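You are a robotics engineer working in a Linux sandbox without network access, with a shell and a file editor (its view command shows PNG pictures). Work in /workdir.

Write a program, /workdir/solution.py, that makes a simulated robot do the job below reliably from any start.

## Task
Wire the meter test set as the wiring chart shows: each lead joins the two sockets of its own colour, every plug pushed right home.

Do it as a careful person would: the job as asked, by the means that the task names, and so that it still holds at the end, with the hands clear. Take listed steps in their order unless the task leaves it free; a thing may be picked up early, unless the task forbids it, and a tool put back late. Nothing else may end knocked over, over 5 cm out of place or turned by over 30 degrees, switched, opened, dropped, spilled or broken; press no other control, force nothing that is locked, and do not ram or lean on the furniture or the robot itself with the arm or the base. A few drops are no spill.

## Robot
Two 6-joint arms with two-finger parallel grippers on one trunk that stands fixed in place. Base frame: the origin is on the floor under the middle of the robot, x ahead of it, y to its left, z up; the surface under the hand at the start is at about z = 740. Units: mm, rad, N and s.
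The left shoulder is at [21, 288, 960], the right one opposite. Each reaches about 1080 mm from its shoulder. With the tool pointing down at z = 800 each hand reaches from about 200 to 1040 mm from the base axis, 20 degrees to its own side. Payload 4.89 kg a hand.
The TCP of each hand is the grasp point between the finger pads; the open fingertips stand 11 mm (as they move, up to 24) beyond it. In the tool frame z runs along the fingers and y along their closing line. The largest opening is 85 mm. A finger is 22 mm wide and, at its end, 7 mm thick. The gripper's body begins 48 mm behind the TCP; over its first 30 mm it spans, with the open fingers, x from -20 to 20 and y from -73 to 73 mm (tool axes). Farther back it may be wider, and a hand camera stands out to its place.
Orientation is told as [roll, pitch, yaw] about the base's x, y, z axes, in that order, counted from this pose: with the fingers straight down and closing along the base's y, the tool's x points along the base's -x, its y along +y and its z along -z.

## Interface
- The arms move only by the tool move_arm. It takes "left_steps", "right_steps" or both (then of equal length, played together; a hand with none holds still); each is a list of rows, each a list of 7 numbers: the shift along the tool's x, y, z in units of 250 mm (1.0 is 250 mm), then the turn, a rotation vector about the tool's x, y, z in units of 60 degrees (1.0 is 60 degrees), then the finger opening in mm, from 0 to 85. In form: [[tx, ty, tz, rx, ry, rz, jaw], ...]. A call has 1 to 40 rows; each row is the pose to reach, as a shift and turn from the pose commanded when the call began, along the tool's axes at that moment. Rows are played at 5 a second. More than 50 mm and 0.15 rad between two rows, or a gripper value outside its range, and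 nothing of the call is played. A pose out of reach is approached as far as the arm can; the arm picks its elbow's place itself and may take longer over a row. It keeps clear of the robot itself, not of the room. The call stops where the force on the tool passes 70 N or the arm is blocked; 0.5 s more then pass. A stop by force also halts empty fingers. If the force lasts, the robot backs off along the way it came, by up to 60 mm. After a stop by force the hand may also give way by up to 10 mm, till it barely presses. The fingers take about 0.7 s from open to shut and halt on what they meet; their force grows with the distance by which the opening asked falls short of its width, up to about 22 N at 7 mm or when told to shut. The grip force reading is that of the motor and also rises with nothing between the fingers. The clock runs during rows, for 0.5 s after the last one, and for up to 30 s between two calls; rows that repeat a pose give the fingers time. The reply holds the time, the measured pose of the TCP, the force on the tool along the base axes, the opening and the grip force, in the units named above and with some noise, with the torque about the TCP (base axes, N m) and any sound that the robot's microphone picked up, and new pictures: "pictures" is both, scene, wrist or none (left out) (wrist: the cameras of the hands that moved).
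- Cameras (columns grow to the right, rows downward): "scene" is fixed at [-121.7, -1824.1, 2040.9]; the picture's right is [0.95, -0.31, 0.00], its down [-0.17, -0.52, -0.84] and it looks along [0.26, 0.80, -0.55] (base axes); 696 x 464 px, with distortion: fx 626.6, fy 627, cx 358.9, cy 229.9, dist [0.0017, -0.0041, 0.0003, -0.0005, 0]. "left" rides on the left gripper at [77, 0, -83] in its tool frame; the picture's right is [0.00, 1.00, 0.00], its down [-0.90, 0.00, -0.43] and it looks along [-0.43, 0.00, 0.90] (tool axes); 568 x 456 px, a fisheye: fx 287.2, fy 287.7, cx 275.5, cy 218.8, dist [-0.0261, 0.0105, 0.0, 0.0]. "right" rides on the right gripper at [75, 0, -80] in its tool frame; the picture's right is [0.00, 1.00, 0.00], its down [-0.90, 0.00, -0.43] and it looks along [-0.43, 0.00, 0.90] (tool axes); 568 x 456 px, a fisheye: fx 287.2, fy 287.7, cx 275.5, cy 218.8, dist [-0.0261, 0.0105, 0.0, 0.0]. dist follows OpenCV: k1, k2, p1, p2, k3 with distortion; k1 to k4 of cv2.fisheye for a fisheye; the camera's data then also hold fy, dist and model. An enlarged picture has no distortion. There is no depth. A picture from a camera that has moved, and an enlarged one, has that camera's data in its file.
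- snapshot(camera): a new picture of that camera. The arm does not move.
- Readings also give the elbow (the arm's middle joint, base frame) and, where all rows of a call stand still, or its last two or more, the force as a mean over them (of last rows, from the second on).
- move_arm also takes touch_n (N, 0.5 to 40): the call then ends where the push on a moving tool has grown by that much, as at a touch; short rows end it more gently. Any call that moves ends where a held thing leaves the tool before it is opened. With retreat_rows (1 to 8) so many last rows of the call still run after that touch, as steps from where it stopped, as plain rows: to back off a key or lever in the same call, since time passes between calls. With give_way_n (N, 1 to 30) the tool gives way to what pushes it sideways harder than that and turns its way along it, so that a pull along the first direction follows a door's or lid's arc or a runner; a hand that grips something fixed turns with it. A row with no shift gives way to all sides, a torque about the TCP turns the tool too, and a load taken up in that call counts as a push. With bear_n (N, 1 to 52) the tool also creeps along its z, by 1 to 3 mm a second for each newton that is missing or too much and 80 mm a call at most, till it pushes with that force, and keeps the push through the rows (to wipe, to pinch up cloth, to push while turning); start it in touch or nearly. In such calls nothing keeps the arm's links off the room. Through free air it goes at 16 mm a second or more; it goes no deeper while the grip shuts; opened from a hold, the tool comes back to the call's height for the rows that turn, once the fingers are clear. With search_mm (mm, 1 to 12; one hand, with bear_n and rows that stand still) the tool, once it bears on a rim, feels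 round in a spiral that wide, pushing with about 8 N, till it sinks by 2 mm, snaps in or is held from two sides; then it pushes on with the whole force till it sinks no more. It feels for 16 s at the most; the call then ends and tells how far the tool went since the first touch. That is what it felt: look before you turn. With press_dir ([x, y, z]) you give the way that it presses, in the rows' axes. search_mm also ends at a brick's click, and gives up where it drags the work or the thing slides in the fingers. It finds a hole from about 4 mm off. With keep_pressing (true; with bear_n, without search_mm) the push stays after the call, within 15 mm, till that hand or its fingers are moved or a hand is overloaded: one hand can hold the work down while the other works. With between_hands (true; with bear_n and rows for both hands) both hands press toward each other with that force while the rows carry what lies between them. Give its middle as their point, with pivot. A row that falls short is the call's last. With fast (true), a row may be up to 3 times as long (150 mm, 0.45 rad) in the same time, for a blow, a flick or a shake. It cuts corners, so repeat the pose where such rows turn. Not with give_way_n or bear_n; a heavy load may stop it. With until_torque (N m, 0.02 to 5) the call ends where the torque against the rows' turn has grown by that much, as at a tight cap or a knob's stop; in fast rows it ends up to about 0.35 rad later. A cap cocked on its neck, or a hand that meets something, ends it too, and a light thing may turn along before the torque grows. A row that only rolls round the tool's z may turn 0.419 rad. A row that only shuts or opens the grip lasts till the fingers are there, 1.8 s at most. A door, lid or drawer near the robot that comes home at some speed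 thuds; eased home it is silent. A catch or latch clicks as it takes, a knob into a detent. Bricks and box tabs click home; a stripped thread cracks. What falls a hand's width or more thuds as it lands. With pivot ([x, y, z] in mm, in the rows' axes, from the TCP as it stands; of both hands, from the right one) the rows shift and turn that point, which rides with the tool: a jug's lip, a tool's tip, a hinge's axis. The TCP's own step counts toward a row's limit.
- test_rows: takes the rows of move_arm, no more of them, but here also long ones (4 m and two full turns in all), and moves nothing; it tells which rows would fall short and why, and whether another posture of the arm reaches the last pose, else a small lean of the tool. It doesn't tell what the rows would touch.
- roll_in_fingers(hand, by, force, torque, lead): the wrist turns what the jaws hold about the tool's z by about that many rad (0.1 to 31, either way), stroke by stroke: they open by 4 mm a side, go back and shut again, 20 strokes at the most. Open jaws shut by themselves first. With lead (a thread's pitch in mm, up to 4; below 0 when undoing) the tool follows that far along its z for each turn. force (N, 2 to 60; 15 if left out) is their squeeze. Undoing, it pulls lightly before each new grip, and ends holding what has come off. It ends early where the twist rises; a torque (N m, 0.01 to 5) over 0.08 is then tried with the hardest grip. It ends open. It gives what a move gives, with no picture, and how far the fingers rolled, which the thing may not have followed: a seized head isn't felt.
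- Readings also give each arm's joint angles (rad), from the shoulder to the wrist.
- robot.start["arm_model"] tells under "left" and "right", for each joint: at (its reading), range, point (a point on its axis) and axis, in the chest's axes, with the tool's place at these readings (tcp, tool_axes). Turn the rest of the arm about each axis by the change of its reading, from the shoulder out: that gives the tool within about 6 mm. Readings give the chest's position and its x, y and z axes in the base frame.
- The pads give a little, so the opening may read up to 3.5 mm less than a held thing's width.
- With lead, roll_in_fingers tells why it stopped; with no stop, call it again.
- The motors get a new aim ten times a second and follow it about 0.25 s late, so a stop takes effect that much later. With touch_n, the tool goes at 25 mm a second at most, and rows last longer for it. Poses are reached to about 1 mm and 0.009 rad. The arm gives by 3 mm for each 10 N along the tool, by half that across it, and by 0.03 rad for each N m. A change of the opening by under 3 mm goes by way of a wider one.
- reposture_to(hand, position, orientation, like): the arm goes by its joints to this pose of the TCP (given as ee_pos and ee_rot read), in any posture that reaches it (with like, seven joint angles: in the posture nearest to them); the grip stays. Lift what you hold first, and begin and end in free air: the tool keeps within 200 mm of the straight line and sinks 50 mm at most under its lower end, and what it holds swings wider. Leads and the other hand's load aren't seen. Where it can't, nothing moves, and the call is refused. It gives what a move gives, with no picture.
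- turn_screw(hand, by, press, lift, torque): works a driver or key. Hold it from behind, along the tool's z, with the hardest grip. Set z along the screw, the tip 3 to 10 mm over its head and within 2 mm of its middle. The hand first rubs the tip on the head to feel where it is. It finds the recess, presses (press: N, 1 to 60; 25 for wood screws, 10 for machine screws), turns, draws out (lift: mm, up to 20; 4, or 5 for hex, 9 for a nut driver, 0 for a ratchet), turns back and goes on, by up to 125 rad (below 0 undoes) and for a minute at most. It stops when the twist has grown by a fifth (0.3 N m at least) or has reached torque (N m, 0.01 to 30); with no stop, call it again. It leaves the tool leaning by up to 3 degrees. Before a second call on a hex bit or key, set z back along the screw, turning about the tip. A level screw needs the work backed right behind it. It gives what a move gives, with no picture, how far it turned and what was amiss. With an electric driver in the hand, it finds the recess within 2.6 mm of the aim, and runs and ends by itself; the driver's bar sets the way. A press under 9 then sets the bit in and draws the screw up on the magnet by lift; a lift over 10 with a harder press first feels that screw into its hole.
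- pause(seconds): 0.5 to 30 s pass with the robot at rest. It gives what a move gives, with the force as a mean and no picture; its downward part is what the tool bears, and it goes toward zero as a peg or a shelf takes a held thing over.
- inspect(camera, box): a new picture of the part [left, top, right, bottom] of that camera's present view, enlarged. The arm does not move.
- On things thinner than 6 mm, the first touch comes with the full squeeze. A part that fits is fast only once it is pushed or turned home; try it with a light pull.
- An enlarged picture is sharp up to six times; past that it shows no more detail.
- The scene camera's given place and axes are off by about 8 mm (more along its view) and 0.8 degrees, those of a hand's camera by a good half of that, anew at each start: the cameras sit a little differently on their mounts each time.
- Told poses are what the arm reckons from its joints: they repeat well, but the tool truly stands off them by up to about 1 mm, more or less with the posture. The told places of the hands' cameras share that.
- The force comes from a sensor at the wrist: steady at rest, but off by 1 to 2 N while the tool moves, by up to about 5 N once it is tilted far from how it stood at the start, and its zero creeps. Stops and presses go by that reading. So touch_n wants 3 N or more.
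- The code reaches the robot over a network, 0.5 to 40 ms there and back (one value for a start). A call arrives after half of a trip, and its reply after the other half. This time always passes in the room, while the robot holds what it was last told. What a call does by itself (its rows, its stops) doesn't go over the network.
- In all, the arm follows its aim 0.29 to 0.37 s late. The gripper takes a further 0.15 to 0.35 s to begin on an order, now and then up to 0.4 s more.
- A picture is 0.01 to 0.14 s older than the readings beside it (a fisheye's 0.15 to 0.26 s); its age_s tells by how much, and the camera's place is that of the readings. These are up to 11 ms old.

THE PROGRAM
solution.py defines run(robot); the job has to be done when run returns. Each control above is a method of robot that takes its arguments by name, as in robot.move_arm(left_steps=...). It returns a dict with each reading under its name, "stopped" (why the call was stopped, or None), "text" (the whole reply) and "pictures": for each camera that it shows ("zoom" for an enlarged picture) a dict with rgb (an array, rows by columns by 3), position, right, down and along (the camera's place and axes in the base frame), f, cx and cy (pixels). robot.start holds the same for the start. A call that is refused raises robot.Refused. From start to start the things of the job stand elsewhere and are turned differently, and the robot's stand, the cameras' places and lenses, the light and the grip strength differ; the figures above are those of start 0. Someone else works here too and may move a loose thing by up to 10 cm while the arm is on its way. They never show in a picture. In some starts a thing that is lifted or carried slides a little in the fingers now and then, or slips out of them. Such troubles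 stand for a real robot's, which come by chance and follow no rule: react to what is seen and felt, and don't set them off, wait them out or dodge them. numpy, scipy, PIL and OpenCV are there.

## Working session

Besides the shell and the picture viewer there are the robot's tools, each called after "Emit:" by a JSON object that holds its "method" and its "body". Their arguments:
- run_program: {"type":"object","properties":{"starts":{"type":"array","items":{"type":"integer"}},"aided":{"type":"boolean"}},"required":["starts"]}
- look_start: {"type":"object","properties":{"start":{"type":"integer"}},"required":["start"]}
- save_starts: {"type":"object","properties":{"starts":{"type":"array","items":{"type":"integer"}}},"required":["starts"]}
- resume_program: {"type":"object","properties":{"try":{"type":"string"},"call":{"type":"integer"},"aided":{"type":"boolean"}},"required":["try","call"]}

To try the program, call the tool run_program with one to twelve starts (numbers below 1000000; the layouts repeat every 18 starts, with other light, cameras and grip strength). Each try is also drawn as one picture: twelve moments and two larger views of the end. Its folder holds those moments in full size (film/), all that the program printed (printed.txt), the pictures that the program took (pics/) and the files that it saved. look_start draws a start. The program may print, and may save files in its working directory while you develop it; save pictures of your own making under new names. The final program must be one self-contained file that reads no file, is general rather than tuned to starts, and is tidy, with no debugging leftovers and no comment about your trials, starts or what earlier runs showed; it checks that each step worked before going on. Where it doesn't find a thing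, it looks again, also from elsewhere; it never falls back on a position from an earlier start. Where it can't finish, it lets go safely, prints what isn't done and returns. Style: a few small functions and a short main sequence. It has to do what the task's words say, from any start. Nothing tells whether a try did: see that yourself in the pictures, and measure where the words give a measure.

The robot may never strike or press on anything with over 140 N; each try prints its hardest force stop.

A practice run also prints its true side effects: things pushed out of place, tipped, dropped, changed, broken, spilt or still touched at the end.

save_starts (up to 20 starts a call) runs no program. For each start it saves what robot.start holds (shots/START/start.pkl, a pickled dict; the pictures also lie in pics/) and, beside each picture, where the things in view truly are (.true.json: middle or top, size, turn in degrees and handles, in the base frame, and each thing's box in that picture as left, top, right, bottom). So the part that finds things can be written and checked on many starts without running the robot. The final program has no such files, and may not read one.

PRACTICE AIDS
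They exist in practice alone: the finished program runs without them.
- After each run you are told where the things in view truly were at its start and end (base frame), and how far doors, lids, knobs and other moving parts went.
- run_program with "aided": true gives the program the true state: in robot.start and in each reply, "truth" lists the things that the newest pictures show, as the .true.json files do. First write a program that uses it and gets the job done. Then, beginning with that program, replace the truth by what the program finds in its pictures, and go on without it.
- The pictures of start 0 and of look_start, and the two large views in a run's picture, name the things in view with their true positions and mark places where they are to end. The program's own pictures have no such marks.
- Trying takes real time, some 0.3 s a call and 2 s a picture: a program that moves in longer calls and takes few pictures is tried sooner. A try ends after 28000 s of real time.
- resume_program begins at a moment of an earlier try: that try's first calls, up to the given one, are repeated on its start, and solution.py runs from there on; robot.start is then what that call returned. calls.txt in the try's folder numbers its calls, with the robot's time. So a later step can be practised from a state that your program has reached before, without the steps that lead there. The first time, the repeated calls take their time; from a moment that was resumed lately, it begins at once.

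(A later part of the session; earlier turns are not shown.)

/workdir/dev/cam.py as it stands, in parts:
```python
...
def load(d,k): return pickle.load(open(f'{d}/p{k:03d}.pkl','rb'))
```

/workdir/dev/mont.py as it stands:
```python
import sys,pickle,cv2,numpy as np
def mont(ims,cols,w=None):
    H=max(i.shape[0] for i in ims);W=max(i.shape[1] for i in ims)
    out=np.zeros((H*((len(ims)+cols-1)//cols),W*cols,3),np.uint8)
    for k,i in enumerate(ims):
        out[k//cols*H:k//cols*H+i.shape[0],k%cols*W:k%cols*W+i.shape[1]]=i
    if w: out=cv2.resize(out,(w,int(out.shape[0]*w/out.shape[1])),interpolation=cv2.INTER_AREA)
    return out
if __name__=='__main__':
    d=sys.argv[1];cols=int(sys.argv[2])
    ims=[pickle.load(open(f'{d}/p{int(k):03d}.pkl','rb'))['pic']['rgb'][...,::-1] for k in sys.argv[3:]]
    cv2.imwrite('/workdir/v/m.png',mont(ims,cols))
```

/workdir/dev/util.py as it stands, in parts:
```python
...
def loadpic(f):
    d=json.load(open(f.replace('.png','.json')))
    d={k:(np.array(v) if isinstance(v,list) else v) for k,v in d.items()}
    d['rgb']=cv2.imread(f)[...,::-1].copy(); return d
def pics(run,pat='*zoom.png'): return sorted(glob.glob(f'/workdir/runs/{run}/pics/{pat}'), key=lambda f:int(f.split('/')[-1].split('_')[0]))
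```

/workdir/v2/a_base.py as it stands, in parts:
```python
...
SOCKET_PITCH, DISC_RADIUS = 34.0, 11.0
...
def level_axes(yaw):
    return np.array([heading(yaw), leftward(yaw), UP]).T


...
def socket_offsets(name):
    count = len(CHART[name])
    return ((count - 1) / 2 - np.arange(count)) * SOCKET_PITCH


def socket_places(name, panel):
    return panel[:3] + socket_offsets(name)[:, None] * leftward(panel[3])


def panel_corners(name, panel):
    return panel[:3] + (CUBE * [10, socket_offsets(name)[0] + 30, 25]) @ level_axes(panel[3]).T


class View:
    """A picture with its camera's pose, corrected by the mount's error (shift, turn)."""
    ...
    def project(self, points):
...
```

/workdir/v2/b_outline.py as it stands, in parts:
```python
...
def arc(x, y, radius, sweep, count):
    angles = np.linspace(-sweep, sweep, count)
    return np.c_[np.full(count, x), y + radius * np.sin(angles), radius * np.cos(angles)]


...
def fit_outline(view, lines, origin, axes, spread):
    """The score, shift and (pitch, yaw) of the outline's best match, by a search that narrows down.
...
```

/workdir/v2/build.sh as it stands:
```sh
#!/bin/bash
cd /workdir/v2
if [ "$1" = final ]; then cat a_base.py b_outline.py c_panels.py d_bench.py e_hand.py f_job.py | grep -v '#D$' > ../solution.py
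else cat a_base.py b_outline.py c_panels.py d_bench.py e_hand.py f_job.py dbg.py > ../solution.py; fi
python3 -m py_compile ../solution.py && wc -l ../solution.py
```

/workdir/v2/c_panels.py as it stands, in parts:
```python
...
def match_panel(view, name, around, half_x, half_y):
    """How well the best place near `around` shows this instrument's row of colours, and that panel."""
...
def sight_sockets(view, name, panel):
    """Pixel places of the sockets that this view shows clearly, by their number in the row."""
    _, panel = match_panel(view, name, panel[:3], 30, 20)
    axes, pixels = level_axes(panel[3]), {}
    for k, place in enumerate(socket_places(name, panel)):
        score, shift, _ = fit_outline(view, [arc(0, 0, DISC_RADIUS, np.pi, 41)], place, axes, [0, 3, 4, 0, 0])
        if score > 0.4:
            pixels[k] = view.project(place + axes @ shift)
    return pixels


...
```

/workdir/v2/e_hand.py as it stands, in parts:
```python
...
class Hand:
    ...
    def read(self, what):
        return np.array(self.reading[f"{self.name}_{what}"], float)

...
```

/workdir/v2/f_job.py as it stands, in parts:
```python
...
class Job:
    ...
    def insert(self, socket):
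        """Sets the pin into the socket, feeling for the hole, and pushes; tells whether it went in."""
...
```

```bash
cd /workdir && cat v2/t_cal.py dev/a_panels.py dev/util.py dev/show.py; ls runs/008_start0 runs/008_start0/pics | head -50
```

```text
import sys,pickle,time,re; sys.path.insert(0,'/workdir/dev')
from util import *
exec(''.join(open(f'/workdir/v2/{n}.py').read() for n in ('a_base','b_outline','c_panels')))
np.set_printoptions(precision=2,suppress=True,linewidth=200)
for run in sys.argv[1:]:
    cal=pickle.load(open(f'/workdir/runs/{run}/cal.pkl','rb')); fs=pics(run)
    for hand,o,names in (('left',0,['source','meter','load']),('right',7,['load','meter','source'])):
        P={k:v+[8,-6,2,0.03] for k,v in cal[hand]['panels'].items()}; S=[]; t=time.time()
        for f,n in zip(fs[o:o+7],[0,0,0,1,1,1,2]):
            v=View(loadpic(f)); px=sight_sockets(v,names[n],P[names[n]])
            if px: S.append((v.picture,names[n],px))
        m,p,e=adjust(S,np.zeros(6),P)
        print([len(s[2]) for s in S],round(e,2),m[:3]-cal[hand]['mount'][:3],[p[k]-cal[hand]['panels'][k] for k in p],round(time.time()-t,1))
"""Wires the meter test set: every lead joins the two sockets of its own colour."""
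import cv2
import numpy as np
from scipy.optimize import least_squares
from scipy.spatial.transform import Rotation

BENCH_Z = 740.0
SOCKET_HEIGHT, SOCKET_PITCH, DISC_RADIUS = 43.0, 34.0, 11.0
UP = np.array([0.0, 0.0, 1.0])
TOOL_DOWN = np.diag([-1.0, 1.0, -1.0])

# The sockets of each instrument from left to right, as on the wiring chart.
CHART = {
    "source": ["brown", "black", "grey", "blue"],
    "meter": ["blue", "brown", "black", "grey", "red", "yellow", "green"],
    "load": ["green", "red", "yellow"],
}
PRINT_RGB = {"brown": (135, 78, 42), "black": (32, 32, 32), "grey": (140, 140, 142),
             "blue": (42, 95, 180), "red": (195, 38, 38), "yellow": (220, 190, 40),
             "green": (45, 145, 68), "panel": (180, 178, 170)}
# Each lead's tint (see tints) less that of the bench top.
LEAD_TINT = {"brown": (0.52, -0.36, -0.22), "black": (0.16, -0.08, -0.7), "grey": (0.17, -0.09, 0.18),
             "blue": (-0.24, 0.31, -0.1), "red": (1.1, -0.18, -0.25), "yellow": (0.26, -0.75, 0.12),
             "green": (-0.45, -0.55, -0.2)}


def heading(yaw):
    return np.array([np.cos(yaw), np.sin(yaw), 0.0])


def leftward(yaw):
    return heading(yaw + np.pi / 2)


def tool_axes(yaw=0.0, lean=0.0):
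    """Fingers down, swung forward by lean, the whole turned by yaw."""
    return Rotation.from_euler("yz", [-lean, yaw]).as_matrix() @ TOOL_DOWN


class View:
    """A picture with its camera's pose, corrected by the mount's error (shift, turn)."""

    def __init__(self, picture, mount=np.zeros(6)):
        self.picture = picture
        told = np.array([picture[k] for k in ("right", "down", "along")], float).T
        self.position = np.array(picture["position"], float) + told @ mount[:3]
        self.axes = told @ Rotation.from_rotvec(mount[3:]).as_matrix()
        self.focal = np.array([picture["f"], picture.get("fy", picture["f"])])
        self.centre = np.array([picture["cx"], picture["cy"]])
        self.log_rgb = None

    def project(self, points):
        q = (np.asarray(points, float) - self.position) @ self.axes
        if self.picture.get("model") == "fisheye":
            off = np.maximum(np.hypot(q[..., 0], q[..., 1]), 1e-9)
            angle = np.arctan2(off, q[..., 2])
            bent = angle * np.polyval([*self.picture["dist"][3::-1], 1.0], angle ** 2)
            scale = bent / off
        else:
            scale = 1 / np.maximum(q[..., 2], 1e-3)
        return q[..., :2] * scale[..., None] * self.focal + self.centre

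    def sample(self, points):
        """Log colours where these points appear; NaN outside the picture."""
        if self.log_rgb is None:
            self.log_rgb = np.log(self.picture["rgb"].astype(np.float32) + 20)
        uv = self.project(points).astype(np.float32)
        grid = uv.reshape(-1, uv.shape[-2], 2)
        out = cv2.remap(self.log_rgb, grid, None, cv2.INTER_LINEAR, borderValue=[np.nan] * 3)
        return out.reshape(*uv.shape[:-1], 3)


def plane_grid(origin, first, second, half_first, half_second, step):
    a = np.arange(-half_first, half_first + step / 2, step)
    b = np.arange(-half_second, half_second + step / 2, step)
    return origin + a[:, None, None] * first + b[None, :, None] * second


def socket_offsets(name):
    count = len(CHART[name])
    return ((count - 1) / 2 - np.arange(count)) * SOCKET_PITCH


def socket_places(name, panel):
    """panel is the middle of the row of sockets and the yaw of the way into them."""
    return panel[:3] + socket_offsets(name)[:, None] * leftward(panel[3])


def match_panel(view, name, around, half_x, half_y):
    """The place near `around` that best shows this instrument's row of colours, and its score."""
    along = socket_offsets(name)
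    gaps = np.r_[along + SOCKET_PITCH / 2, along[-1] - SOCKET_PITCH / 2]
    offsets = np.r_[along - 4, along + 4, gaps]
    wanted = np.log(np.array([PRINT_RGB[c] for c in CHART[name] * 2 + ["panel"] * len(gaps)]) + 20.0)
    wanted = (wanted - wanted.mean(0)).astype(np.float32)
    step, best = 2.0, (-1.0, None)
    shifts = np.round((offsets - offsets.min()) / step).astype(int)
    for yaw in np.radians(np.arange(-24, 25, 2)):
        grid = plane_grid(around, heading(yaw), leftward(yaw), half_x, half_y + offsets.max(), step)
        image = cv2.GaussianBlur(view.sample(grid), (5, 3), 0)
        width = image.shape[1] - shifts.max()
        seen = np.stack([image[:, s:s + width] for s in shifts])
        seen -= seen.mean(0)
        score = np.einsum("kijc,kc->ij", seen, wanted) / np.linalg.norm(wanted)
        score = np.nan_to_num(score / np.sqrt(np.einsum("kijc,kijc->ij", seen, seen) + 0.3))
        i, j = np.unravel_index(score.argmax(), score.shape)
        if score[i, j] > best[0]:
            best = (score[i, j], np.r_[grid[i, j] - offsets.min() * leftward(yaw), yaw])
    return best


def fit_disc(view, centre, yaw):
    """The middle of the coloured disc near `centre`, in the panel's plane; None if unclear."""
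    side = leftward(yaw)
    angles = np.linspace(0, 2 * np.pi, 60, endpoint=False)
    ring = np.c_[np.cos(angles), np.sin(angles)]
    spokes = ring @ np.array([side, UP])
    for reach in (3.0, 1.2):
        radii = np.arange(DISC_RADIUS - reach, DISC_RADIUS + reach, 0.1)
        profile = cv2.blur(view.sample(centre + spokes[:, None] * radii[:, None]), (5, 1))
        slope = np.linalg.norm(np.gradient(profile, axis=1), axis=2)
        if np.isnan(slope).any():
            return None
        weight = np.clip(slope - 0.6 * slope.max(1, keepdims=True), 0, None) + 1e-12
        edge = weight @ radii / weight.sum(1)
        fit = least_squares(lambda p: ring @ p[:2] + p[2] - edge, [0, 0, DISC_RADIUS],
                            loss="cauchy", f_scale=0.15)
        centre = centre + fit.x[0] * side + fit.x[1] * UP
    return centre if np.mean(np.abs(fit.fun) < 0.3) > 0.8 else None


def sight_sockets(view, name, panel, slack):
    """Pixel places of the sockets that this view shows clearly, by their number in the row."""
    side, step = leftward(panel[3]), 0.5
    radius = np.hypot(*np.mgrid[-27:28, -27:28]) * step
    rim = (radius > DISC_RADIUS) & (radius < DISC_RADIUS + 3)
    kernel = np.float32((radius < DISC_RADIUS) / np.sum(radius < DISC_RADIUS) - rim / rim.sum())
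    places, total = socket_places(name, panel), 0
    for colour, place in zip(CHART[name], places):
        patch = view.sample(plane_grid(place, side, UP, slack + 13.5, slack + 13.5, step))
        contrast = np.log(np.add(PRINT_RGB[colour], 20) / np.add(PRINT_RGB["panel"], 20))
        likeness, seen = np.float32(np.nan_to_num(patch @ contrast)), np.float32(~np.isnan(patch[..., 0]))
        whole = cv2.filter2D(seen, -1, np.abs(kernel)) > 1.99
        total = total + (cv2.filter2D(likeness, -1, kernel) * whole)[27:-27, 27:-27]
    shift = np.array(np.unravel_index(total.argmax(), total.shape)) * step - slack
    found = {k: fit_disc(view, place + shift @ [side, UP], panel[3]) for k, place in enumerate(places)}
    return {k: view.project(place) for k, place in found.items() if place is not None}


def adjust(pictures, mount, panels, slack):
    """The camera's mount error and the panels' poses that best explain the (picture, name) pairs."""
    sightings = [(p, name, sight_sockets(View(p, mount), name, panels[name], slack)) for p, name in pictures]
    sightings = [s for s in sightings if s[2]]
    names = sorted({name for _, name, _ in sightings})

    def misfit(x):
        out = [x[:3] / 20, x[3:6] * 5]
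        for picture, name, pixels in sightings:
            view, panel = View(picture, x[:6]), x[6 + 4 * names.index(name):][:4]
            places = socket_places(name, panel)[list(pixels)]
            size = np.linalg.norm(places - view.position, axis=1, keepdims=True) / picture["f"]
            out.append(((view.project(places) - list(pixels.values())) * size).ravel())
        return np.concatenate(out)

    start = np.concatenate([mount] + [panels[name] for name in names])
    fit = least_squares(misfit, start, loss="soft_l1", f_scale=0.3, x_scale="jac")
    return fit.x[:6], dict(zip(names, fit.x[6:].reshape(-1, 4))), np.median(np.abs(fit.fun[6:]))


import json,glob,cv2,numpy as np
def loadpic(f):
    d=json.load(open(f.replace('.png','.json')))
    d={k:(np.array(v) if isinstance(v,list) else v) for k,v in d.items()}
    d['rgb']=cv2.imread(f)[...,::-1].copy(); return d
def pics(run,pat='*zoom.png'): return sorted(glob.glob(f'/workdir/runs/{run}/pics/{pat}'), key=lambda f:int(f.split('/')[-1].split('_')[0]))
import sys; sys.path.insert(0,'/workdir/dev')
from util import *; from mont import mont
run=sys.argv[1]; cols=int(sys.argv[2]); w=int(sys.argv[3])
fs=[f for f in pics(run,'*.png') if not f.split('/')[-1].startswith('000')]
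if len(sys.argv)>4: fs=[f for k in sys.argv[4:] for f in fs if int(f.split('/')[-1].split('_')[0])==int(k)]
ims=[]
for f in fs:
    i=cv2.imread(f); cv2.putText(i,f.split('/')[-1][:-4],(5,22),0,0.7,(255,255,255),2); ims.append(i)
cv2.imwrite('/workdir/v/m.png',mont(ims,cols,w))
runs/008_start0:
cal.pkl
calls.txt
film
film.png
pics
printed.txt
solution.py

runs/008_start0/pics:
000_left.json
000_left.png
000_right.json
000_right.png
000_scene.json
000_scene.png
003_left.json
003_left.png
006_zoom.json
006_zoom.png
008_zoom.json
008_zoom.png
010_zoom.json
010_zoom.png
013_zoom.json
013_zoom.png
015_zoom.json
015_zoom.png
017_zoom.json
017_zoom.png
020_zoom.json
020_zoom.png
024_zoom.json
024_zoom.png
026_zoom.json
026_zoom.png
029_zoom.json
029_zoom.png
031_zoom.json
031_zoom.png
033_zoom.json
033_zoom.png
036_zoom.json
036_zoom.png
038_zoom.json
038_zoom.png
042_zoom.json
042_zoom.png
045_zoom.json
045_zoom.png
```

```bash
cd /workdir && cat > v2/t_cal2.py <<'EOF'
import sys,pickle,time,re; sys.path.insert(0,'/workdir/dev')
from util import *
from mont import mont
exec(''.join(open(f'/workdir/v2/{n}.py').read() for n in ('a_base','b_outline','c_panels')))
np.set_printoptions(precision=2,suppress=True,linewidth=200)
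run=sys.argv[1]
cal=pickle.load(open(f'/workdir/runs/{run}/cal.pkl','rb')); fs=pics(run)
ims=[]
for hand,o,names in (('right',7,['load','meter','source']),):
    print(cal[hand]['mount'])
    P={k:v+[8,-6,2,0.03] for k,v in cal[hand]['panels'].items()}; S=[]; t=time.time()
    for f,n in zip(fs[o:o+7],[0,0,0,1,1,1,2]):
        v=View(loadpic(f)); px=sight_sockets(v,names[n],P[names[n]])
        sc,pan=match_panel(v,names[n],P[names[n]][:3],30,20)
        im=cv2.imread(f)
        for p in v.project(socket_places(names[n],pan)): cv2.circle(im,tuple(np.int32(p)),3,(255,0,255),-1)
        for p in px.values(): cv2.circle(im,tuple(np.int32(p)),3,(0,255,0),-1)
        for p in View(loadpic(f),cal[hand]['mount']).project(socket_places(names[n],cal[hand]['panels'][names[n]])): cv2.circle(im,tuple(np.int32(p)),6,(255,255,255),1)
        print(sc,pan-cal[hand]['panels'][names[n]])
        ims.append(im)
cv2.imwrite('/workdir/v/m.png',mont(ims,2,700))
EOF
python3 v2/t_cal2.py 008_start0
```

```text
[  1.34   3.52 -15.04   0.     0.01   0.  ]
0.97442216 [-2.57 -1.08  2.    0.03]
0.963032 [-2.36 -3.07  2.    0.03]
0.9642641 [ 1.86 -2.21  2.   -0.04]
0.9457057 [ 2.45 -1.39  2.   -0.02]
0.6126492 [ 3.9   6.13  2.   -0.27]
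0.884078 [-1.85 -1.65  2.    0.05]
0.9777675 [ 1.21 -3.57  2.   -0.02]
```

View /workdir/v/m.png

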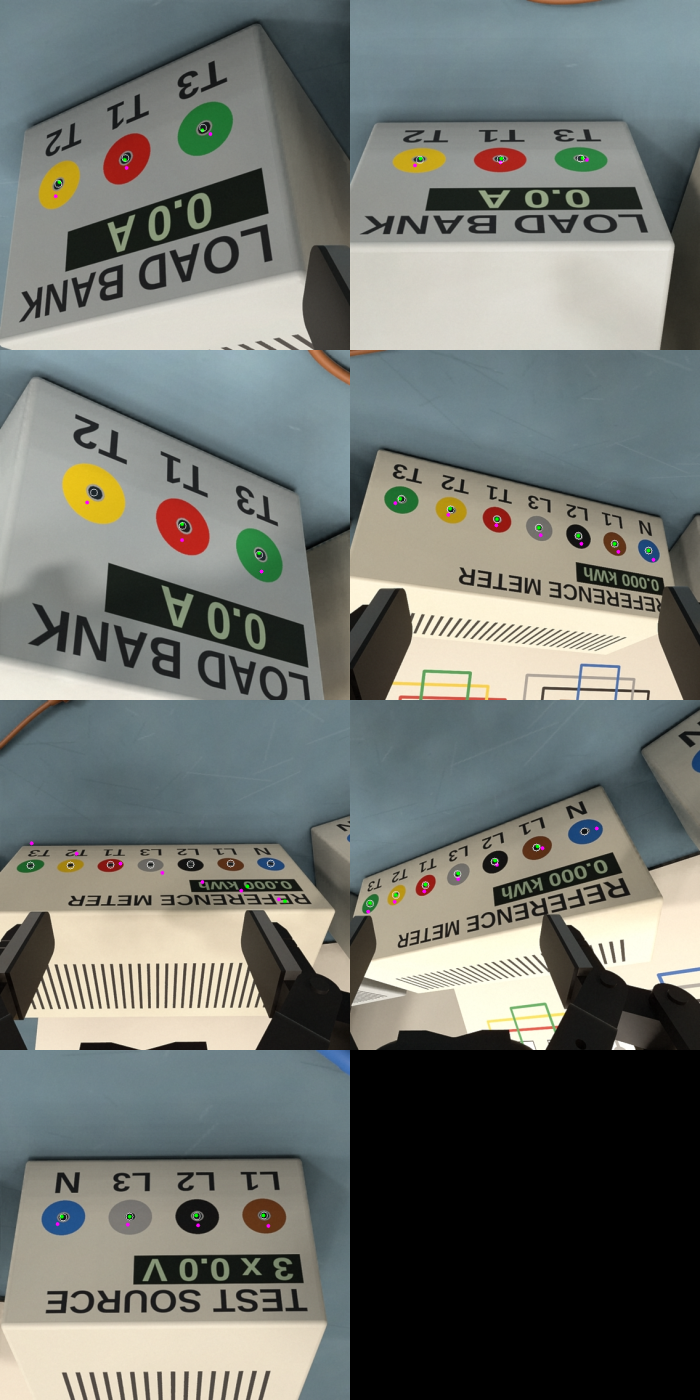

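```bash
cd /workdir && python3 - <<'EOF'
import re
p='v2/c_panels.py'; s=open(p).read()
s=s.replace('''    _, panel = match_panel(view, name, panel[:3], 30, 20)
    axes, pixels = level_axes(panel[3]), {}
    for k, place in enumerate(socket_places(name, panel)):
        score, shift, _ = fit_outline(view, [arc(0, 0, DISC_RADIUS, np.pi, 41)], place, axes, [0, 3, 4, 0, 0])
        if score > 0.4:
''','''    likeness, panel = match_panel(view, name, panel[:3], 30, 20)
    axes, pixels = level_axes(panel[3]), {}
    for k, place in enumerate(socket_places(name, panel)):
        score, shift, _ = fit_outline(view, [arc(0, 0, DISC_RADIUS, np.pi, 41)], place, axes, [0, 4, 5, 0, 0])
        if likeness > 0.78 and score > 0.4:
''')
open(p,'w').write(s)
p='v2/a_base.py'; s=open(p).read()
s=s.replace("socket_offsets(name)[0] + 30, 25]","socket_offsets(name)[0] + 42, 25]")
open(p,'w').write(s)
EOF
python3 v2/t_cal.py 008_start14 008_start5 008_start0; v2/build.sh
```

```text
[4, 4, 4, 7, 7, 7, 3] 0.11 [-0.29 -0.54 -0.15] [array([-0.21,  0.27, -0.04,  0.  ]), array([-0.1 ,  0.26, -0.07,  0.  ]), array([-0.28,  0.46,  0.26,  0.  ])] 3.4
[3, 3, 3, 7, 7, 7, 4] 0.09 [0.37 0.14 0.26] [array([ 0.12,  0.04, -0.07, -0.  ]), array([ 0.5 , -0.23, -0.09, -0.  ]), array([ 0.25, -0.11, -0.43, -0.  ])] 3.1
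[4, 4, 4, 7, 7, 7, 3] 0.11 [0.7  0.15 0.86] [array([ 0.31,  0.57, -0.31, -0.  ]), array([-0.26,  0.32,  0.27, -0.  ]), array([ 0.75,  0.39, -0.7 , -0.  ])] 3.5
[3, 3, 3, 7, 7, 7, 4] 0.09 [0.41 0.25 0.01] [array([ 0.07, -0.07,  0.1 , -0.  ]), array([-0.05, -0.22,  0.19, -0.  ]), array([ 0.04,  0.07,  0.18, -0.  ])] 3.4
[4, 4, 4, 7, 7, 7, 3] 0.12 [0.48 0.31 0.49] [array([ 0.22,  0.31, -0.11,  0.  ]), array([-0.14,  0.42,  0.27,  0.  ]), array([ 1.37,  0.24, -0.98,  0.  ])] 3.6
[3, 3, 2, 7, 6, 4] 0.14 [1.5  2.52 1.82] [array([ 1.  , -0.17,  0.33, -0.01]), array([ 1.17, -0.76, -0.22, -0.01]), array([ 0.27, -0.05,  0.71, -0.01])] 3.3
918 ../solution.py
```

Emit:
{"method": "run_program", "body": {"starts": [0,5,13,14]}}

```text
start 0: the program ran to its end; ended at 767 s after 424 calls; force stops 0; side effects: none; picture: runs/010_start0/film.png
truly, at the start (base frame, mm): brown test lead middle [497.0, -214.0, 743.0]; brown test plug middle [434.0, -109.0, 746.0], turned 24.0 degrees; brown test plug middle [470.0, -93.0, 746.0], turned 24.0 degrees; black test lead middle [380.0, -145.0, 744.0]; black test plug middle [370.0, -24.0, 746.0], turned -3.0 degrees; black test plug middle [411.0, -26.0, 746.0], turned -3.0 degrees; grey test lead middle [345.0, -418.0, 744.0]; grey test plug middle [467.0, -409.0, 746.0], turned -95.0 degrees; grey test plug middle [464.0, -449.0, 746.0], turned -95.0 degrees; blue test lead middle [425.0, 123.0, 744.0]; blue test plug middle [457.0, 240.0, 746.0], turned -24.0 degrees; blue test plug middle [493.0, 224.0, 746.0], turned -24.0 degrees; red test lead middle [402.0, 138.0, 745.0]; red test plug middle [376.0, 257.0, 746.0], turned 4.0 degrees; red test plug middle [416.0, 260.0, 746.0], turned 4.0 degrees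; yellow test lead middle [317.0, -145.0, 743.0]
truly, at the end (base frame, mm): brown test lead middle [474.0, 87.0, 761.0]; brown test plug middle [560.0, 211.0, 782.0], turned -75.0 degrees; brown test plug middle [600.0, 11.0, 782.0], turned -95.0 degrees; black test lead middle [474.0, 65.0, 762.0]; black test plug middle [569.0, 178.0, 782.0], turned -75.0 degrees; black test plug middle [598.0, -22.0, 782.0], turned -95.0 degrees; grey test lead middle [495.0, 36.0, 772.0]; grey test plug middle [595.0, -56.0, 782.0], turned -96.0 degrees; grey test plug middle [577.0, 145.0, 782.0], turned -77.0 degrees; blue test lead middle [529.0, 3.0, 776.0]; blue test plug middle [586.0, 112.0, 782.0], turned -73.0 degrees; blue test plug middle [603.0, 45.0, 782.0], turned -95.0 degrees; red test lead middle [523.0, -159.0, 767.0]; red test plug middle [587.0, -280.0, 782.0], turned -86.0 degrees; red test plug middle [591.0, -90.0, 782.0], turned -95.0 degrees; yellow test lead middle [502.0, -225.0, 767.0]
retries: blue green green green green

start 5: the program ran to its end; ended at 804 s after 439 calls; force stops 0; side effects: none; picture: runs/010_start5/film.png
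truly, at the start (base frame, mm): brown test lead middle [651.0, -6.0, 743.0]; brown test plug middle [636.0, 115.0, 746.0], turned 0.0 degrees; brown test plug middle [676.0, 115.0, 746.0], turned 0.0 degrees; black test lead middle [583.0, 0.0, 744.0]; black test plug middle [567.0, 121.0, 746.0], turned 0.0 degrees; black test plug middle [607.0, 121.0, 746.0], turned 0.0 degrees; grey test lead middle [530.0, -228.0, 743.0]; grey test plug middle [644.0, -270.0, 746.0], turned -118.0 degrees; grey test plug middle [625.0, -306.0, 746.0], turned -119.0 degrees; blue test lead middle [714.0, 349.0, 743.0]; blue test plug middle [654.0, 456.0, 746.0], turned 20.0 degrees; blue test plug middle [692.0, 470.0, 746.0], turned 20.0 degrees; red test lead middle [586.0, 319.0, 743.0]; red test plug middle [568.0, 440.0, 746.0], turned 1.0 degrees; red test plug middle [608.0, 440.0, 746.0], turned 0.0 degrees; yellow test lead middle [517.0, 0.0, 743.0]
truly, at the end (base frame, mm): brown test lead middle [695.0, 250.0, 786.0]; brown test plug middle [732.0, 359.0, 783.0], turned -89.0 degrees; brown test plug middle [774.0, 161.0, 782.0], turned -96.0 degrees; black test lead middle [669.0, 214.0, 768.0]; black test plug middle [732.0, 325.0, 783.0], turned -89.0 degrees; black test plug middle [770.0, 127.0, 782.0], turned -97.0 degrees; grey test lead middle [655.0, 187.0, 774.0]; grey test plug middle [766.0, 94.0, 782.0], turned -97.0 degrees; grey test plug middle [733.0, 292.0, 783.0], turned -90.0 degrees; blue test lead middle [716.0, 263.0, 771.0]; blue test plug middle [733.0, 257.0, 783.0], turned -86.0 degrees; blue test plug middle [778.0, 196.0, 782.0], turned 82.0 degrees; red test lead middle [660.0, -32.0, 760.0]; red test plug middle [768.0, -130.0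, 782.0], turned 90.0 degrees; red test plug middle [762.0, 60.0, 782.0], turned -97.0 degrees; yellow test lead middle [675.0, -71.0, 766.0]
retries: blue blue blue blue red

start 13: the program ran to its end; ended at 799 s after 438 calls; force stops 0; side effects: none; picture: runs/010_start13/film.png
truly, at the start (base frame, mm): brown test lead middle [442.0, -201.0, 743.0]; brown test plug middle [439.0, -78.0, 746.0], turned -7.0 degrees; brown test plug middle [480.0, -83.0, 746.0], turned -7.0 degrees; black test lead middle [428.0, -84.0, 744.0]; black test plug middle [439.0, 39.0, 746.0], turned -13.0 degrees; black test plug middle [472.0, 29.0, 746.0], turned -9.0 degrees; grey test lead middle [284.0, -419.0, 742.0]; grey test plug middle [406.0, -413.0, 746.0], turned -95.0 degrees; grey test plug middle [402.0, -453.0, 746.0], turned -95.0 degrees; blue test lead middle [499.0, 71.0, 744.0]; blue test plug middle [442.0, 181.0, 746.0], turned 16.0 degrees; blue test plug middle [481.0, 192.0, 746.0], turned 16.0 degrees; red test lead middle [436.0, 208.0, 743.0]; red test plug middle [389.0, 321.0, 746.0], turned 14.0 degrees; red test plug middle [428.0, 330.0, 746.0], turned 14.0 degrees; yellow test lead middle [322.0, -110.0, 743.0]
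truly, at the end (base frame, mm): brown test lead middle [496.0, 112.0, 766.0]; brown test plug middle [564.0, 217.0, 782.0], turned -88.0 degrees; brown test plug middle [588.0, 12.0, 782.0], turned -95.0 degrees; black test lead middle [481.0, 57.0, 765.0]; black test plug middle [565.0, 183.0, 782.0], turned -87.0 degrees; black test plug middle [586.0, -22.0, 782.0], turned -94.0 degrees; grey test lead middle [479.0, 43.0, 773.0]; grey test plug middle [583.0, -56.0, 782.0], turned -95.0 degrees; grey test plug middle [567.0, 149.0, 782.0], turned -89.0 degrees; blue test lead middle [473.0, 68.0, 766.0]; blue test plug middle [568.0, 115.0, 782.0], turned -88.0 degrees; blue test plug middle [591.0, 46.0, 782.0], turned 85.0 degrees; red test lead middle [475.0, -160.0, 762.0]; red test plug middle [579.0, -269.0, 782.0], turned 90.0 degrees; red test plug middle [580.0, -90.0, 782.0], turned -94.0 degrees; yellow test lead middle [486.0, -215.0, 767.0]
retries: black blue red

start 14: the program ran to its end; ended at 673 s after 388 calls; force stops 0; side effects: none; picture: runs/010_start14/film.png
truly, at the start (base frame, mm): brown test lead middle [446.0, -145.0, 743.0]; brown test plug middle [437.0, -24.0, 746.0], turned -3.0 degrees; brown test plug middle [477.0, -26.0, 746.0], turned -3.0 degrees; black test lead middle [378.0, -162.0, 744.0]; black test plug middle [367.0, -40.0, 746.0], turned -2.0 degrees; black test plug middle [408.0, -42.0, 746.0], turned -2.0 degrees; grey test lead middle [398.0, -481.0, 744.0]; grey test plug middle [505.0, -423.0, 746.0], turned -70.0 degrees; grey test plug middle [519.0, -461.0, 746.0], turned -70.0 degrees; blue test lead middle [441.0, 137.0, 744.0]; blue test plug middle [453.0, 258.0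, 746.0], turned -14.0 degrees; blue test plug middle [493.0, 248.0, 746.0], turned -14.0 degrees; red test lead middle [396.0, 156.0, 743.0]; red test plug middle [369.0, 275.0, 746.0], turned 5.0 degrees; red test plug middle [410.0, 278.0, 746.0], turned 5.0 degrees; yellow test lead middle [317.0, -150.0, 743.0]
truly, at the end (base frame, mm): brown test lead middle [492.0, 87.0, 764.0]; brown test plug middle [593.0, 219.0, 782.0], turned -81.0 degrees; brown test plug middle [578.0, 10.0, 782.0], turned -89.0 degrees; black test lead middle [485.0, 65.0, 761.0]; black test plug middle [598.0, 186.0, 782.0], turned -81.0 degrees; black test plug middle [578.0, -24.0, 782.0], turned -89.0 degrees; grey test lead middle [511.0, 47.0, 778.0]; grey test plug middle [604.0, 152.0, 782.0], turned 99.0 degrees; grey test plug middle [579.0, -58.0, 782.0], turned -90.0 degrees; blue test lead middle [482.0, 92.0, 768.0]; blue test plug middle [577.0, 44.0, 782.0], turned -89.0 degrees; blue test plug middle [609.0, 119.0, 782.0], turned -82.0 degrees; red test lead middle [491.0, -184.0, 765.0]; red test plug middle [564.0, -259.0, 782.0], turned 85.0 degrees; red test plug middle [579.0, -92.0, 782.0], turned -89.0 degrees; yellow test lead middle [485.0, -213.0, 759.0]
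retries: black
```

```bash
cd /workdir; cat runs/010_start0/log.txt | cut -c1-420
```

```text
meter 0.96 source 0.97 load 0.89 left [4, 4, 4, 7, 7, 7, 3] [-5.4 -0.6  7.1] 0.06 [607.1 -56.2 782.   -0.1] [585.4 166.5 782.    0.3] [ 599.8 -278.2  782.3    0.1]
right [3, 3, 3, 7, 7, 7, 4] [  3.4   2.7 -15.2] 0.13 [608.2 -57.7 781.6  -0.1] [584.7 164.4 783.    0.3] [ 599.8 -279.8  782.7    0.1]

BROWN 0 t50 c32 S r -57 [('0.86', 472, -96, 110), ('0.85', 435, -111, 110)] | H r ('0.98', array([-0.5,  1.5]), 2) room [19.5 19.5] [stopped in row 6 (right hand): the force on the tool changed by as much as was asked; the commanded pose now l] down 0.1 open 21 held 0.74 [ 0.1 -0.6 -0.5] p0 jaw 11.5 [-0.6  0.3  0.2]
  -> meter panel 0.60 [-0.1 -0.  -0.1] held 0.73 [ 0.   0.9 -0.5] p0 jaw 11.5 [0.7 0.5 0.1]
search [16.9  0.6  0.3] True roll 0.00 panel 0.89 [-0.   0.3  0.1] gap 0.68 -0.2 snap

BROWN 0 t88 c53 S r -96 [('0.89', 428, -110, 130)] | H r ('0.98', array([0. , 0.5]), 2) room [19.5 19.5] [stopped in row 6 (right hand): the force on the tool changed by as much as was asked; the commanded pose now l] down -0.1 open 21 held 0.63 [ 0.7 -0.6 -0.5] p1 jaw 11.5 [-1.3  0.6 -0.1]
  -> source panel 0.55 [ 0.4  0.6 -0.3] held 0.67 [ 1.5  0.6 -0.7] p0 jaw 11.5 [ 0.  -0.3  0.3]
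search [16.   0.5 -0.8] False roll 0.00 panel 0.84 [-0.1  0.5  0.3] gap 0.61 0.8 
PRESS 15 panel 0.87 [ 0.  -0.2  0.1] gap 0.68 -0.5 

BLACK 0 t135 c81 S r -36 [('0.94', 412, -30, 80), ('0.86', 371, -27, 90)] | H r ('0.98', array([0.5, 2.5]), 2) room [19.5 19.5] [stopped in row 6 (right hand): the force on the tool changed by as much as was asked; the commanded pose now l] down 0.1 open 21 held 0.72 [-0.2 -0.8 -0.6] p1 jaw 12.0 [-0.5  0.8 -0.6]
  -> meter panel 0.60 [ 0.4 -0.1 -0. ] held 0.71 [-0.2  0.7 -0.6] p1 jaw 12.0 [ 0.4 -0.2  0.6]
search [18.7  0.4 -0.4] True roll 0.00 panel 0.86 [-0.4  0.1 -0. ] gap 0.63 -0.3 snap

BLACK 0 t174 c102 S r -30 [('0.81', 364, -25, 119)] | H l ('0.97', array([-1. ,  1.5]), -4) room [16.5 19.5] [stopped in row 6 (left hand): the force on the tool changed by as much as was asked; the commanded pose now li] down 0.3 open 19 held 0.63 [ 5.6  0.3 -1.4] p1 jaw 11.5 [ 0.2  0.2 -1.1]
  -> source panel 0.48 [-0.3 -0.1  0.2] held 0.58 [ 7.   1.3 -3.5] p-2 jaw 11.5 [-0.9  0.5  0.2]
search [15.4  0.1 -1.2] False roll 0.00 panel 0.84 [-0.2  0.1 -0.1] gap 0.57 6.0 
PRESS 15 panel 0.84 [-0.1  0.1  0.1] gap 0.52 -0.1 snap

YELLOW 0 t224 c131 S l -25 [('0.99', 300, -27, 90), ('0.99', 341, -26, 90)] | H r ('0.99', array([1. , 0.5]), -2) room [19.5 19.5] [stopped in row 6 (right hand): the force on the tool changed by as much as was asked; the commanded pose now l] down -1.1 open 21 held 0.74 [-0.2 -0.6 -0.7] p-0 jaw 12.0 [-0.4  0.3 -0.1]
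  -> meter panel 0.63 [ 0.7 -0.   0. ] held 0.69 [-0.3  0.9 -0.4] p-1 jaw 12.0 [-0.3 -0.6  0.2]
search [18.1  0.2  0. ] True roll 0.00 panel 0.89 [-0.3  0.2 -0. ] gap 0.69 -0.2 snap

YELLOW 0 t266 c153 S r -26 [('0.94', 294, -25, 119)] | H r ('0.92', array([0., 0.]), -2) room [19.5 19.5] [stopped in row 6 (right hand): the force on the tool changed by as much as was asked; the commanded pose now l] down -0.9 open 21 held 0.71 [ 0.7 -1.  -0.9] p-1 jaw 11.5 [-0.5  1.1  0. ]
  -> load panel 0.62 [ 0.1 -0.5 -0.5] held 0.68 [ 1.   1.1 -0.6] p-1 jaw 11.5 [ 0.7 -0.1 -0.1]
search [19.9  0.9 -0.8] True roll 0.00 panel 0.82 [-0.1  0.5 -0.1] gap 0.67 -0.5 snap

BLUE 0 t307 c174 S r -63 [] S l 272 [('0.95', 492, 222, 70), ('0.95', 455, 237, 70), ('0.45', 428, 73, 230)] | H l ('1.00', array([0. , 1.5]), -2) room [19.5 19.5] [stopped in row 6 (left hand): the force on the tool changed by as much as was asked; the commanded pose now li] down 0.2 open 21 held 0.75 [-1.2 -0.7 -0.7] p0 jaw 11.5 [-0.6  0.6 -0.4]
  -> source panel 0.44 [-0.2 -0.2 -0.2] held 0.69 [-1.8  0.5 -1.1] p0 jaw 11.5 [-0.3 -0.1  0.4]
search [18.8  0.1 -0.9] True roll 0.00 panel 0.78 [0.2 0.1 0.1] gap 0.70 -0.5 snap

BLUE 0 t352 c198 S l 237 [('0.99', 492, 223, 70)] DRAG l [480.1 188.7] ('0.97', array([482.1, 193.7])) [stopped in row 6 (left hand): the force on the tool changed by as much as was asked; the commanded pose now li] down 0.3 open 12 set down [340.4  24.2] 
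BLUE 1 t380 c211 S l 237 [('0.89', 345, 56, 140), ('0.59', 421, 102, 170)] | H r ('0.99', array([-2.5,  0.5]), 2) room [19.5 19.5] [stopped in row 6 (right hand): the force on the tool changed by as much as was asked; the commanded pose now l] down 0.1 open 21 held 0.65 [ 2.  -1.4 -0.3] p1 jaw 11.5 [-0.6  0.3 -1. ]
  -> meter panel 0.46 [-0.7 -0.2  0. ] held 0.64 [ 2.9  1.4 -0.5] p1 jaw 11.5 [-1.1  0.5  0.1]
search [18.3  0.2 -0. ] True roll 0.15 panel 0.75 [ 0.   0.3 -0. ] gap 0.74 -0.3 snap

RED 0 t426 c233 S r 56 [('0.99', 404, 221, 90), ('0.91', 372, 251, 100)] | H r ('0.99', array([-1.,  1.]), 2) room [19.5 19.5] [stopped in row 6 (right hand): the force on the tool changed by as much as was asked; the commanded pose now l] down 0.0 open 21 held 0.76 [ 0.5 -0.9 -1.3] p0 jaw 11.5 [-0.9  0.2 -0.7]
  -> meter panel 0.59 [ 0.7 -0.4  0. ] held 0.67 [ 0.5  0.7 -0.5] p1 jaw 11.5 [ 0.2 -0.2 -0.2]
search [18.7 -0.   0.1] True roll 0.00 panel 0.82 [ 0.1 -0.  -0.1] gap 0.65 -0.3 snap

RED 0 t465 c254 S r 158 [('0.95', 381, 230, 110)] | H r ('1.00', array([-0.5, -0.5]), -2) room [16.5 19.5] [stopped in row 6 (right hand): the force on the tool changed by as much as was asked; the commanded pose now l] down 0.0 open 19 held 0.71 [-2.3 -0.7 -1.3] p0 jaw 11.5 [-0.4  0.5 -0.9]
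  -> load panel 0.44 [-0.1  0.2 -0.1] held 0.70 [-2.   1.  -0.7] p0 jaw 11.5 [0.5 0.3 0.2]
search [19.7  0.6 -1.6] True roll 0.00 panel 0.78 [ 0.2 -0.2  0. ] gap 0.67 -0.5 snap

GREEN 0 t507 c275 S r -29 [('0.76', 471, -40, 310), ('0.76', 388, 102, 110), ('0.75', 376, 91, 119)] | H r None 
GREEN 1 t513 c279 S r -29 [('0.76', 469, -39, 310), ('0.76', 376, 91, 119), ('0.73', 389, 100, 110)] | H r None 
GREEN 2 t520 c283 S r -29 [('0.75', 473, -42, 310), ('0.75', 376, 91, 119), ('0.74', 388, 102, 110)] DRAG r [438.6  -0.8] ('0.84', array([435.6,   1.7])) [stopped in row 6 (right hand): the force on the tool changed by as much as was asked; the commanded pose now l] down 0.4 open 12 set down [ 370.5 -161.5] [stopped in row 33 (right hand): the force on the tool changed by as much as was asked; the commanded pose now 
GREEN 3 t547 c295 S r -29 [('0.88', 367, -32, 119), ('0.61', 396, -62, 110), ('0.54', 410, -89, 300)] | H r ('0.93', array([-0.5,  0. ]), 2) room [19.5 10.5] DRAG r [412.6 -91.8] ('0.76', array([412.1, -89.8])) [stopped in row 6 (right hand): the force on the tool changed by as much as was asked; the commanded pose now l] down 0.3 open 12 set down [ 370.6 -161.4] 
GREEN 4 t575 c309 S r -29 [('0.95', 352, -135, 150), ('0.85', 369, -33, 130), ('0.52', 483, -80, 80)] | H r ('1.00', array([-1.5,  1.5]), -4) room [19.5 19.5] [stopped in row 6 (right hand): the force on the tool changed by as much as was asked; the commanded pose now l] down 0.0 open 21 held 0.75 [-0.6 -0.9 -0.5] p1 jaw 12.0 [-1.4  0.5 -0.6]
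  -> meter panel 0.48 [-0.1  0.1  0.5] held 0.68 [ 0.2  0.8 -0.2] p0 jaw 12.0 [ 0.  -0.3  0. ]
search [18.4  0.2  0.1] True roll 0.00 panel 0.74 [ 0.2  0.2 -0.5] gap 0.74 -0.4 snap

GREEN 0 t617 c330 S r -33 [('0.95', 358, -132, 160), ('0.56', 500, -87, 70), ('0.48', 484, -133, 239)] | H r ('1.00', array([ 1. , -1.5]), -2) room [19.5 19.5] [stopped in row 6 (right hand): the force on the tool changed by as much as was asked; the commanded pose now l] down -0.1 open 21 held 0.76 [ 0.8 -0.9 -0.4] p-0 jaw 11.5 [-0.7  0.1 -0.9]
  -> load panel 0.49 [-0.3  0.4 -0. ] held 0.70 [ 1.9  0.7 -0.4] p-0 jaw 11.5 [-0.4  0.9  0.2]
search [17.5 -0.3 -1.1] False roll 0.00 panel 0.72 [ 0.1 -0.1  0.2] gap 0.73 -0.5 snap

GREY 0 t658 c351 S r -132 [] S r -407 [('0.78', 466, -410, 0), ('0.76', 462, -450, 0), ('0.49', 551, -301, 320)] | H r ('0.93', array([0. , 1.5]), -5) room [19.5 19.5] [stopped in row 6 (right hand): the force on the tool changed by as much as was asked; the commanded pose now l] down -0.7 open 21 held 0.72 [-2.   0.4  0.9] p0 jaw 11.5 [ 0.2 -0.4 -1.2]
  -> meter panel 0.55 [-0.9 -0.3 -0.1] held 0.66 [-1.8 -0.2  0.1] p-0 jaw 11.5 [ 0.  -0.7  0. ]
search [18.7  0.5 -0.3] True roll 0.00 panel 0.73 [0.3 0.2 0. ] gap 0.59 -0.6 snap

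GREY 0 t699 c374 S r -307 [('0.90', 453, -376, 270)] | H r ('0.93', array([1.5, 1. ]), 2) room [19.5 19.5] [stopped in row 6 (right hand): the force on the tool changed by as much as was asked; the commanded pose now l] down -1.0 open 21 held 0.68 [-1.5  0.3 -0.5] p0 jaw 11.5 [ 0.4 -0.2 -1.2]
  -> source panel 0.48 [ 0.  -0.7 -0.2] held 0.69 [-1.  -0.5 -0.4] p0 jaw 11.5 [-0.5  0.  -0.1]
search [17.8  0.  -1.2] False roll 0.00 panel 0.72 [0.6 0.4 0.1] gap 0.64 -0.4 snap
panel 0.73 [-0.2 -0.   0.1] gap 0.65 -0.4 
panel 0.71 [-0.1  0.3 -0.1] gap 0.58 -0.3 snap
panel 0.72 [ 0.3 -0.1 -0.1] gap 0.63 -0.5 snap
panel 0.72 [ 0.1 -0.5  0.1] gap 0.67 -0.1 snap
panel 0.76 [-0.2  0.2  0.1] gap 0.72 -0.0 snap
panel 0.73 [ 0.1 -0.2 -0.1] gap 0.56 0.4 snap
panel 0.75 [-0.5  0.2 -0. ] gap 0.59 0.1 snap
panel 0.73 [ 0.7 -0.1  0. ] gap 0.59 -0.4 snap
panel 0.74 [ 0.3 -0.3 -0.1] gap 0.65 -0.0 snap
panel 0.75 [-0.1 -0.2  0. ] gap 0.63 -0.1 snap
panel 0.75 [ 0.5  0.1 -0. ] gap 0.72 -0.4 snap
panel 0.71 [-0.1  0.3  0. ] gap 0.72 -0.5 snap
panel 0.71 [ 0.5 -0.4 -0.1] gap 0.68 -0.4 snap
panel 0.70 [-0.1  0.3 -0.1] gap 0.69 -0.4 snap
```

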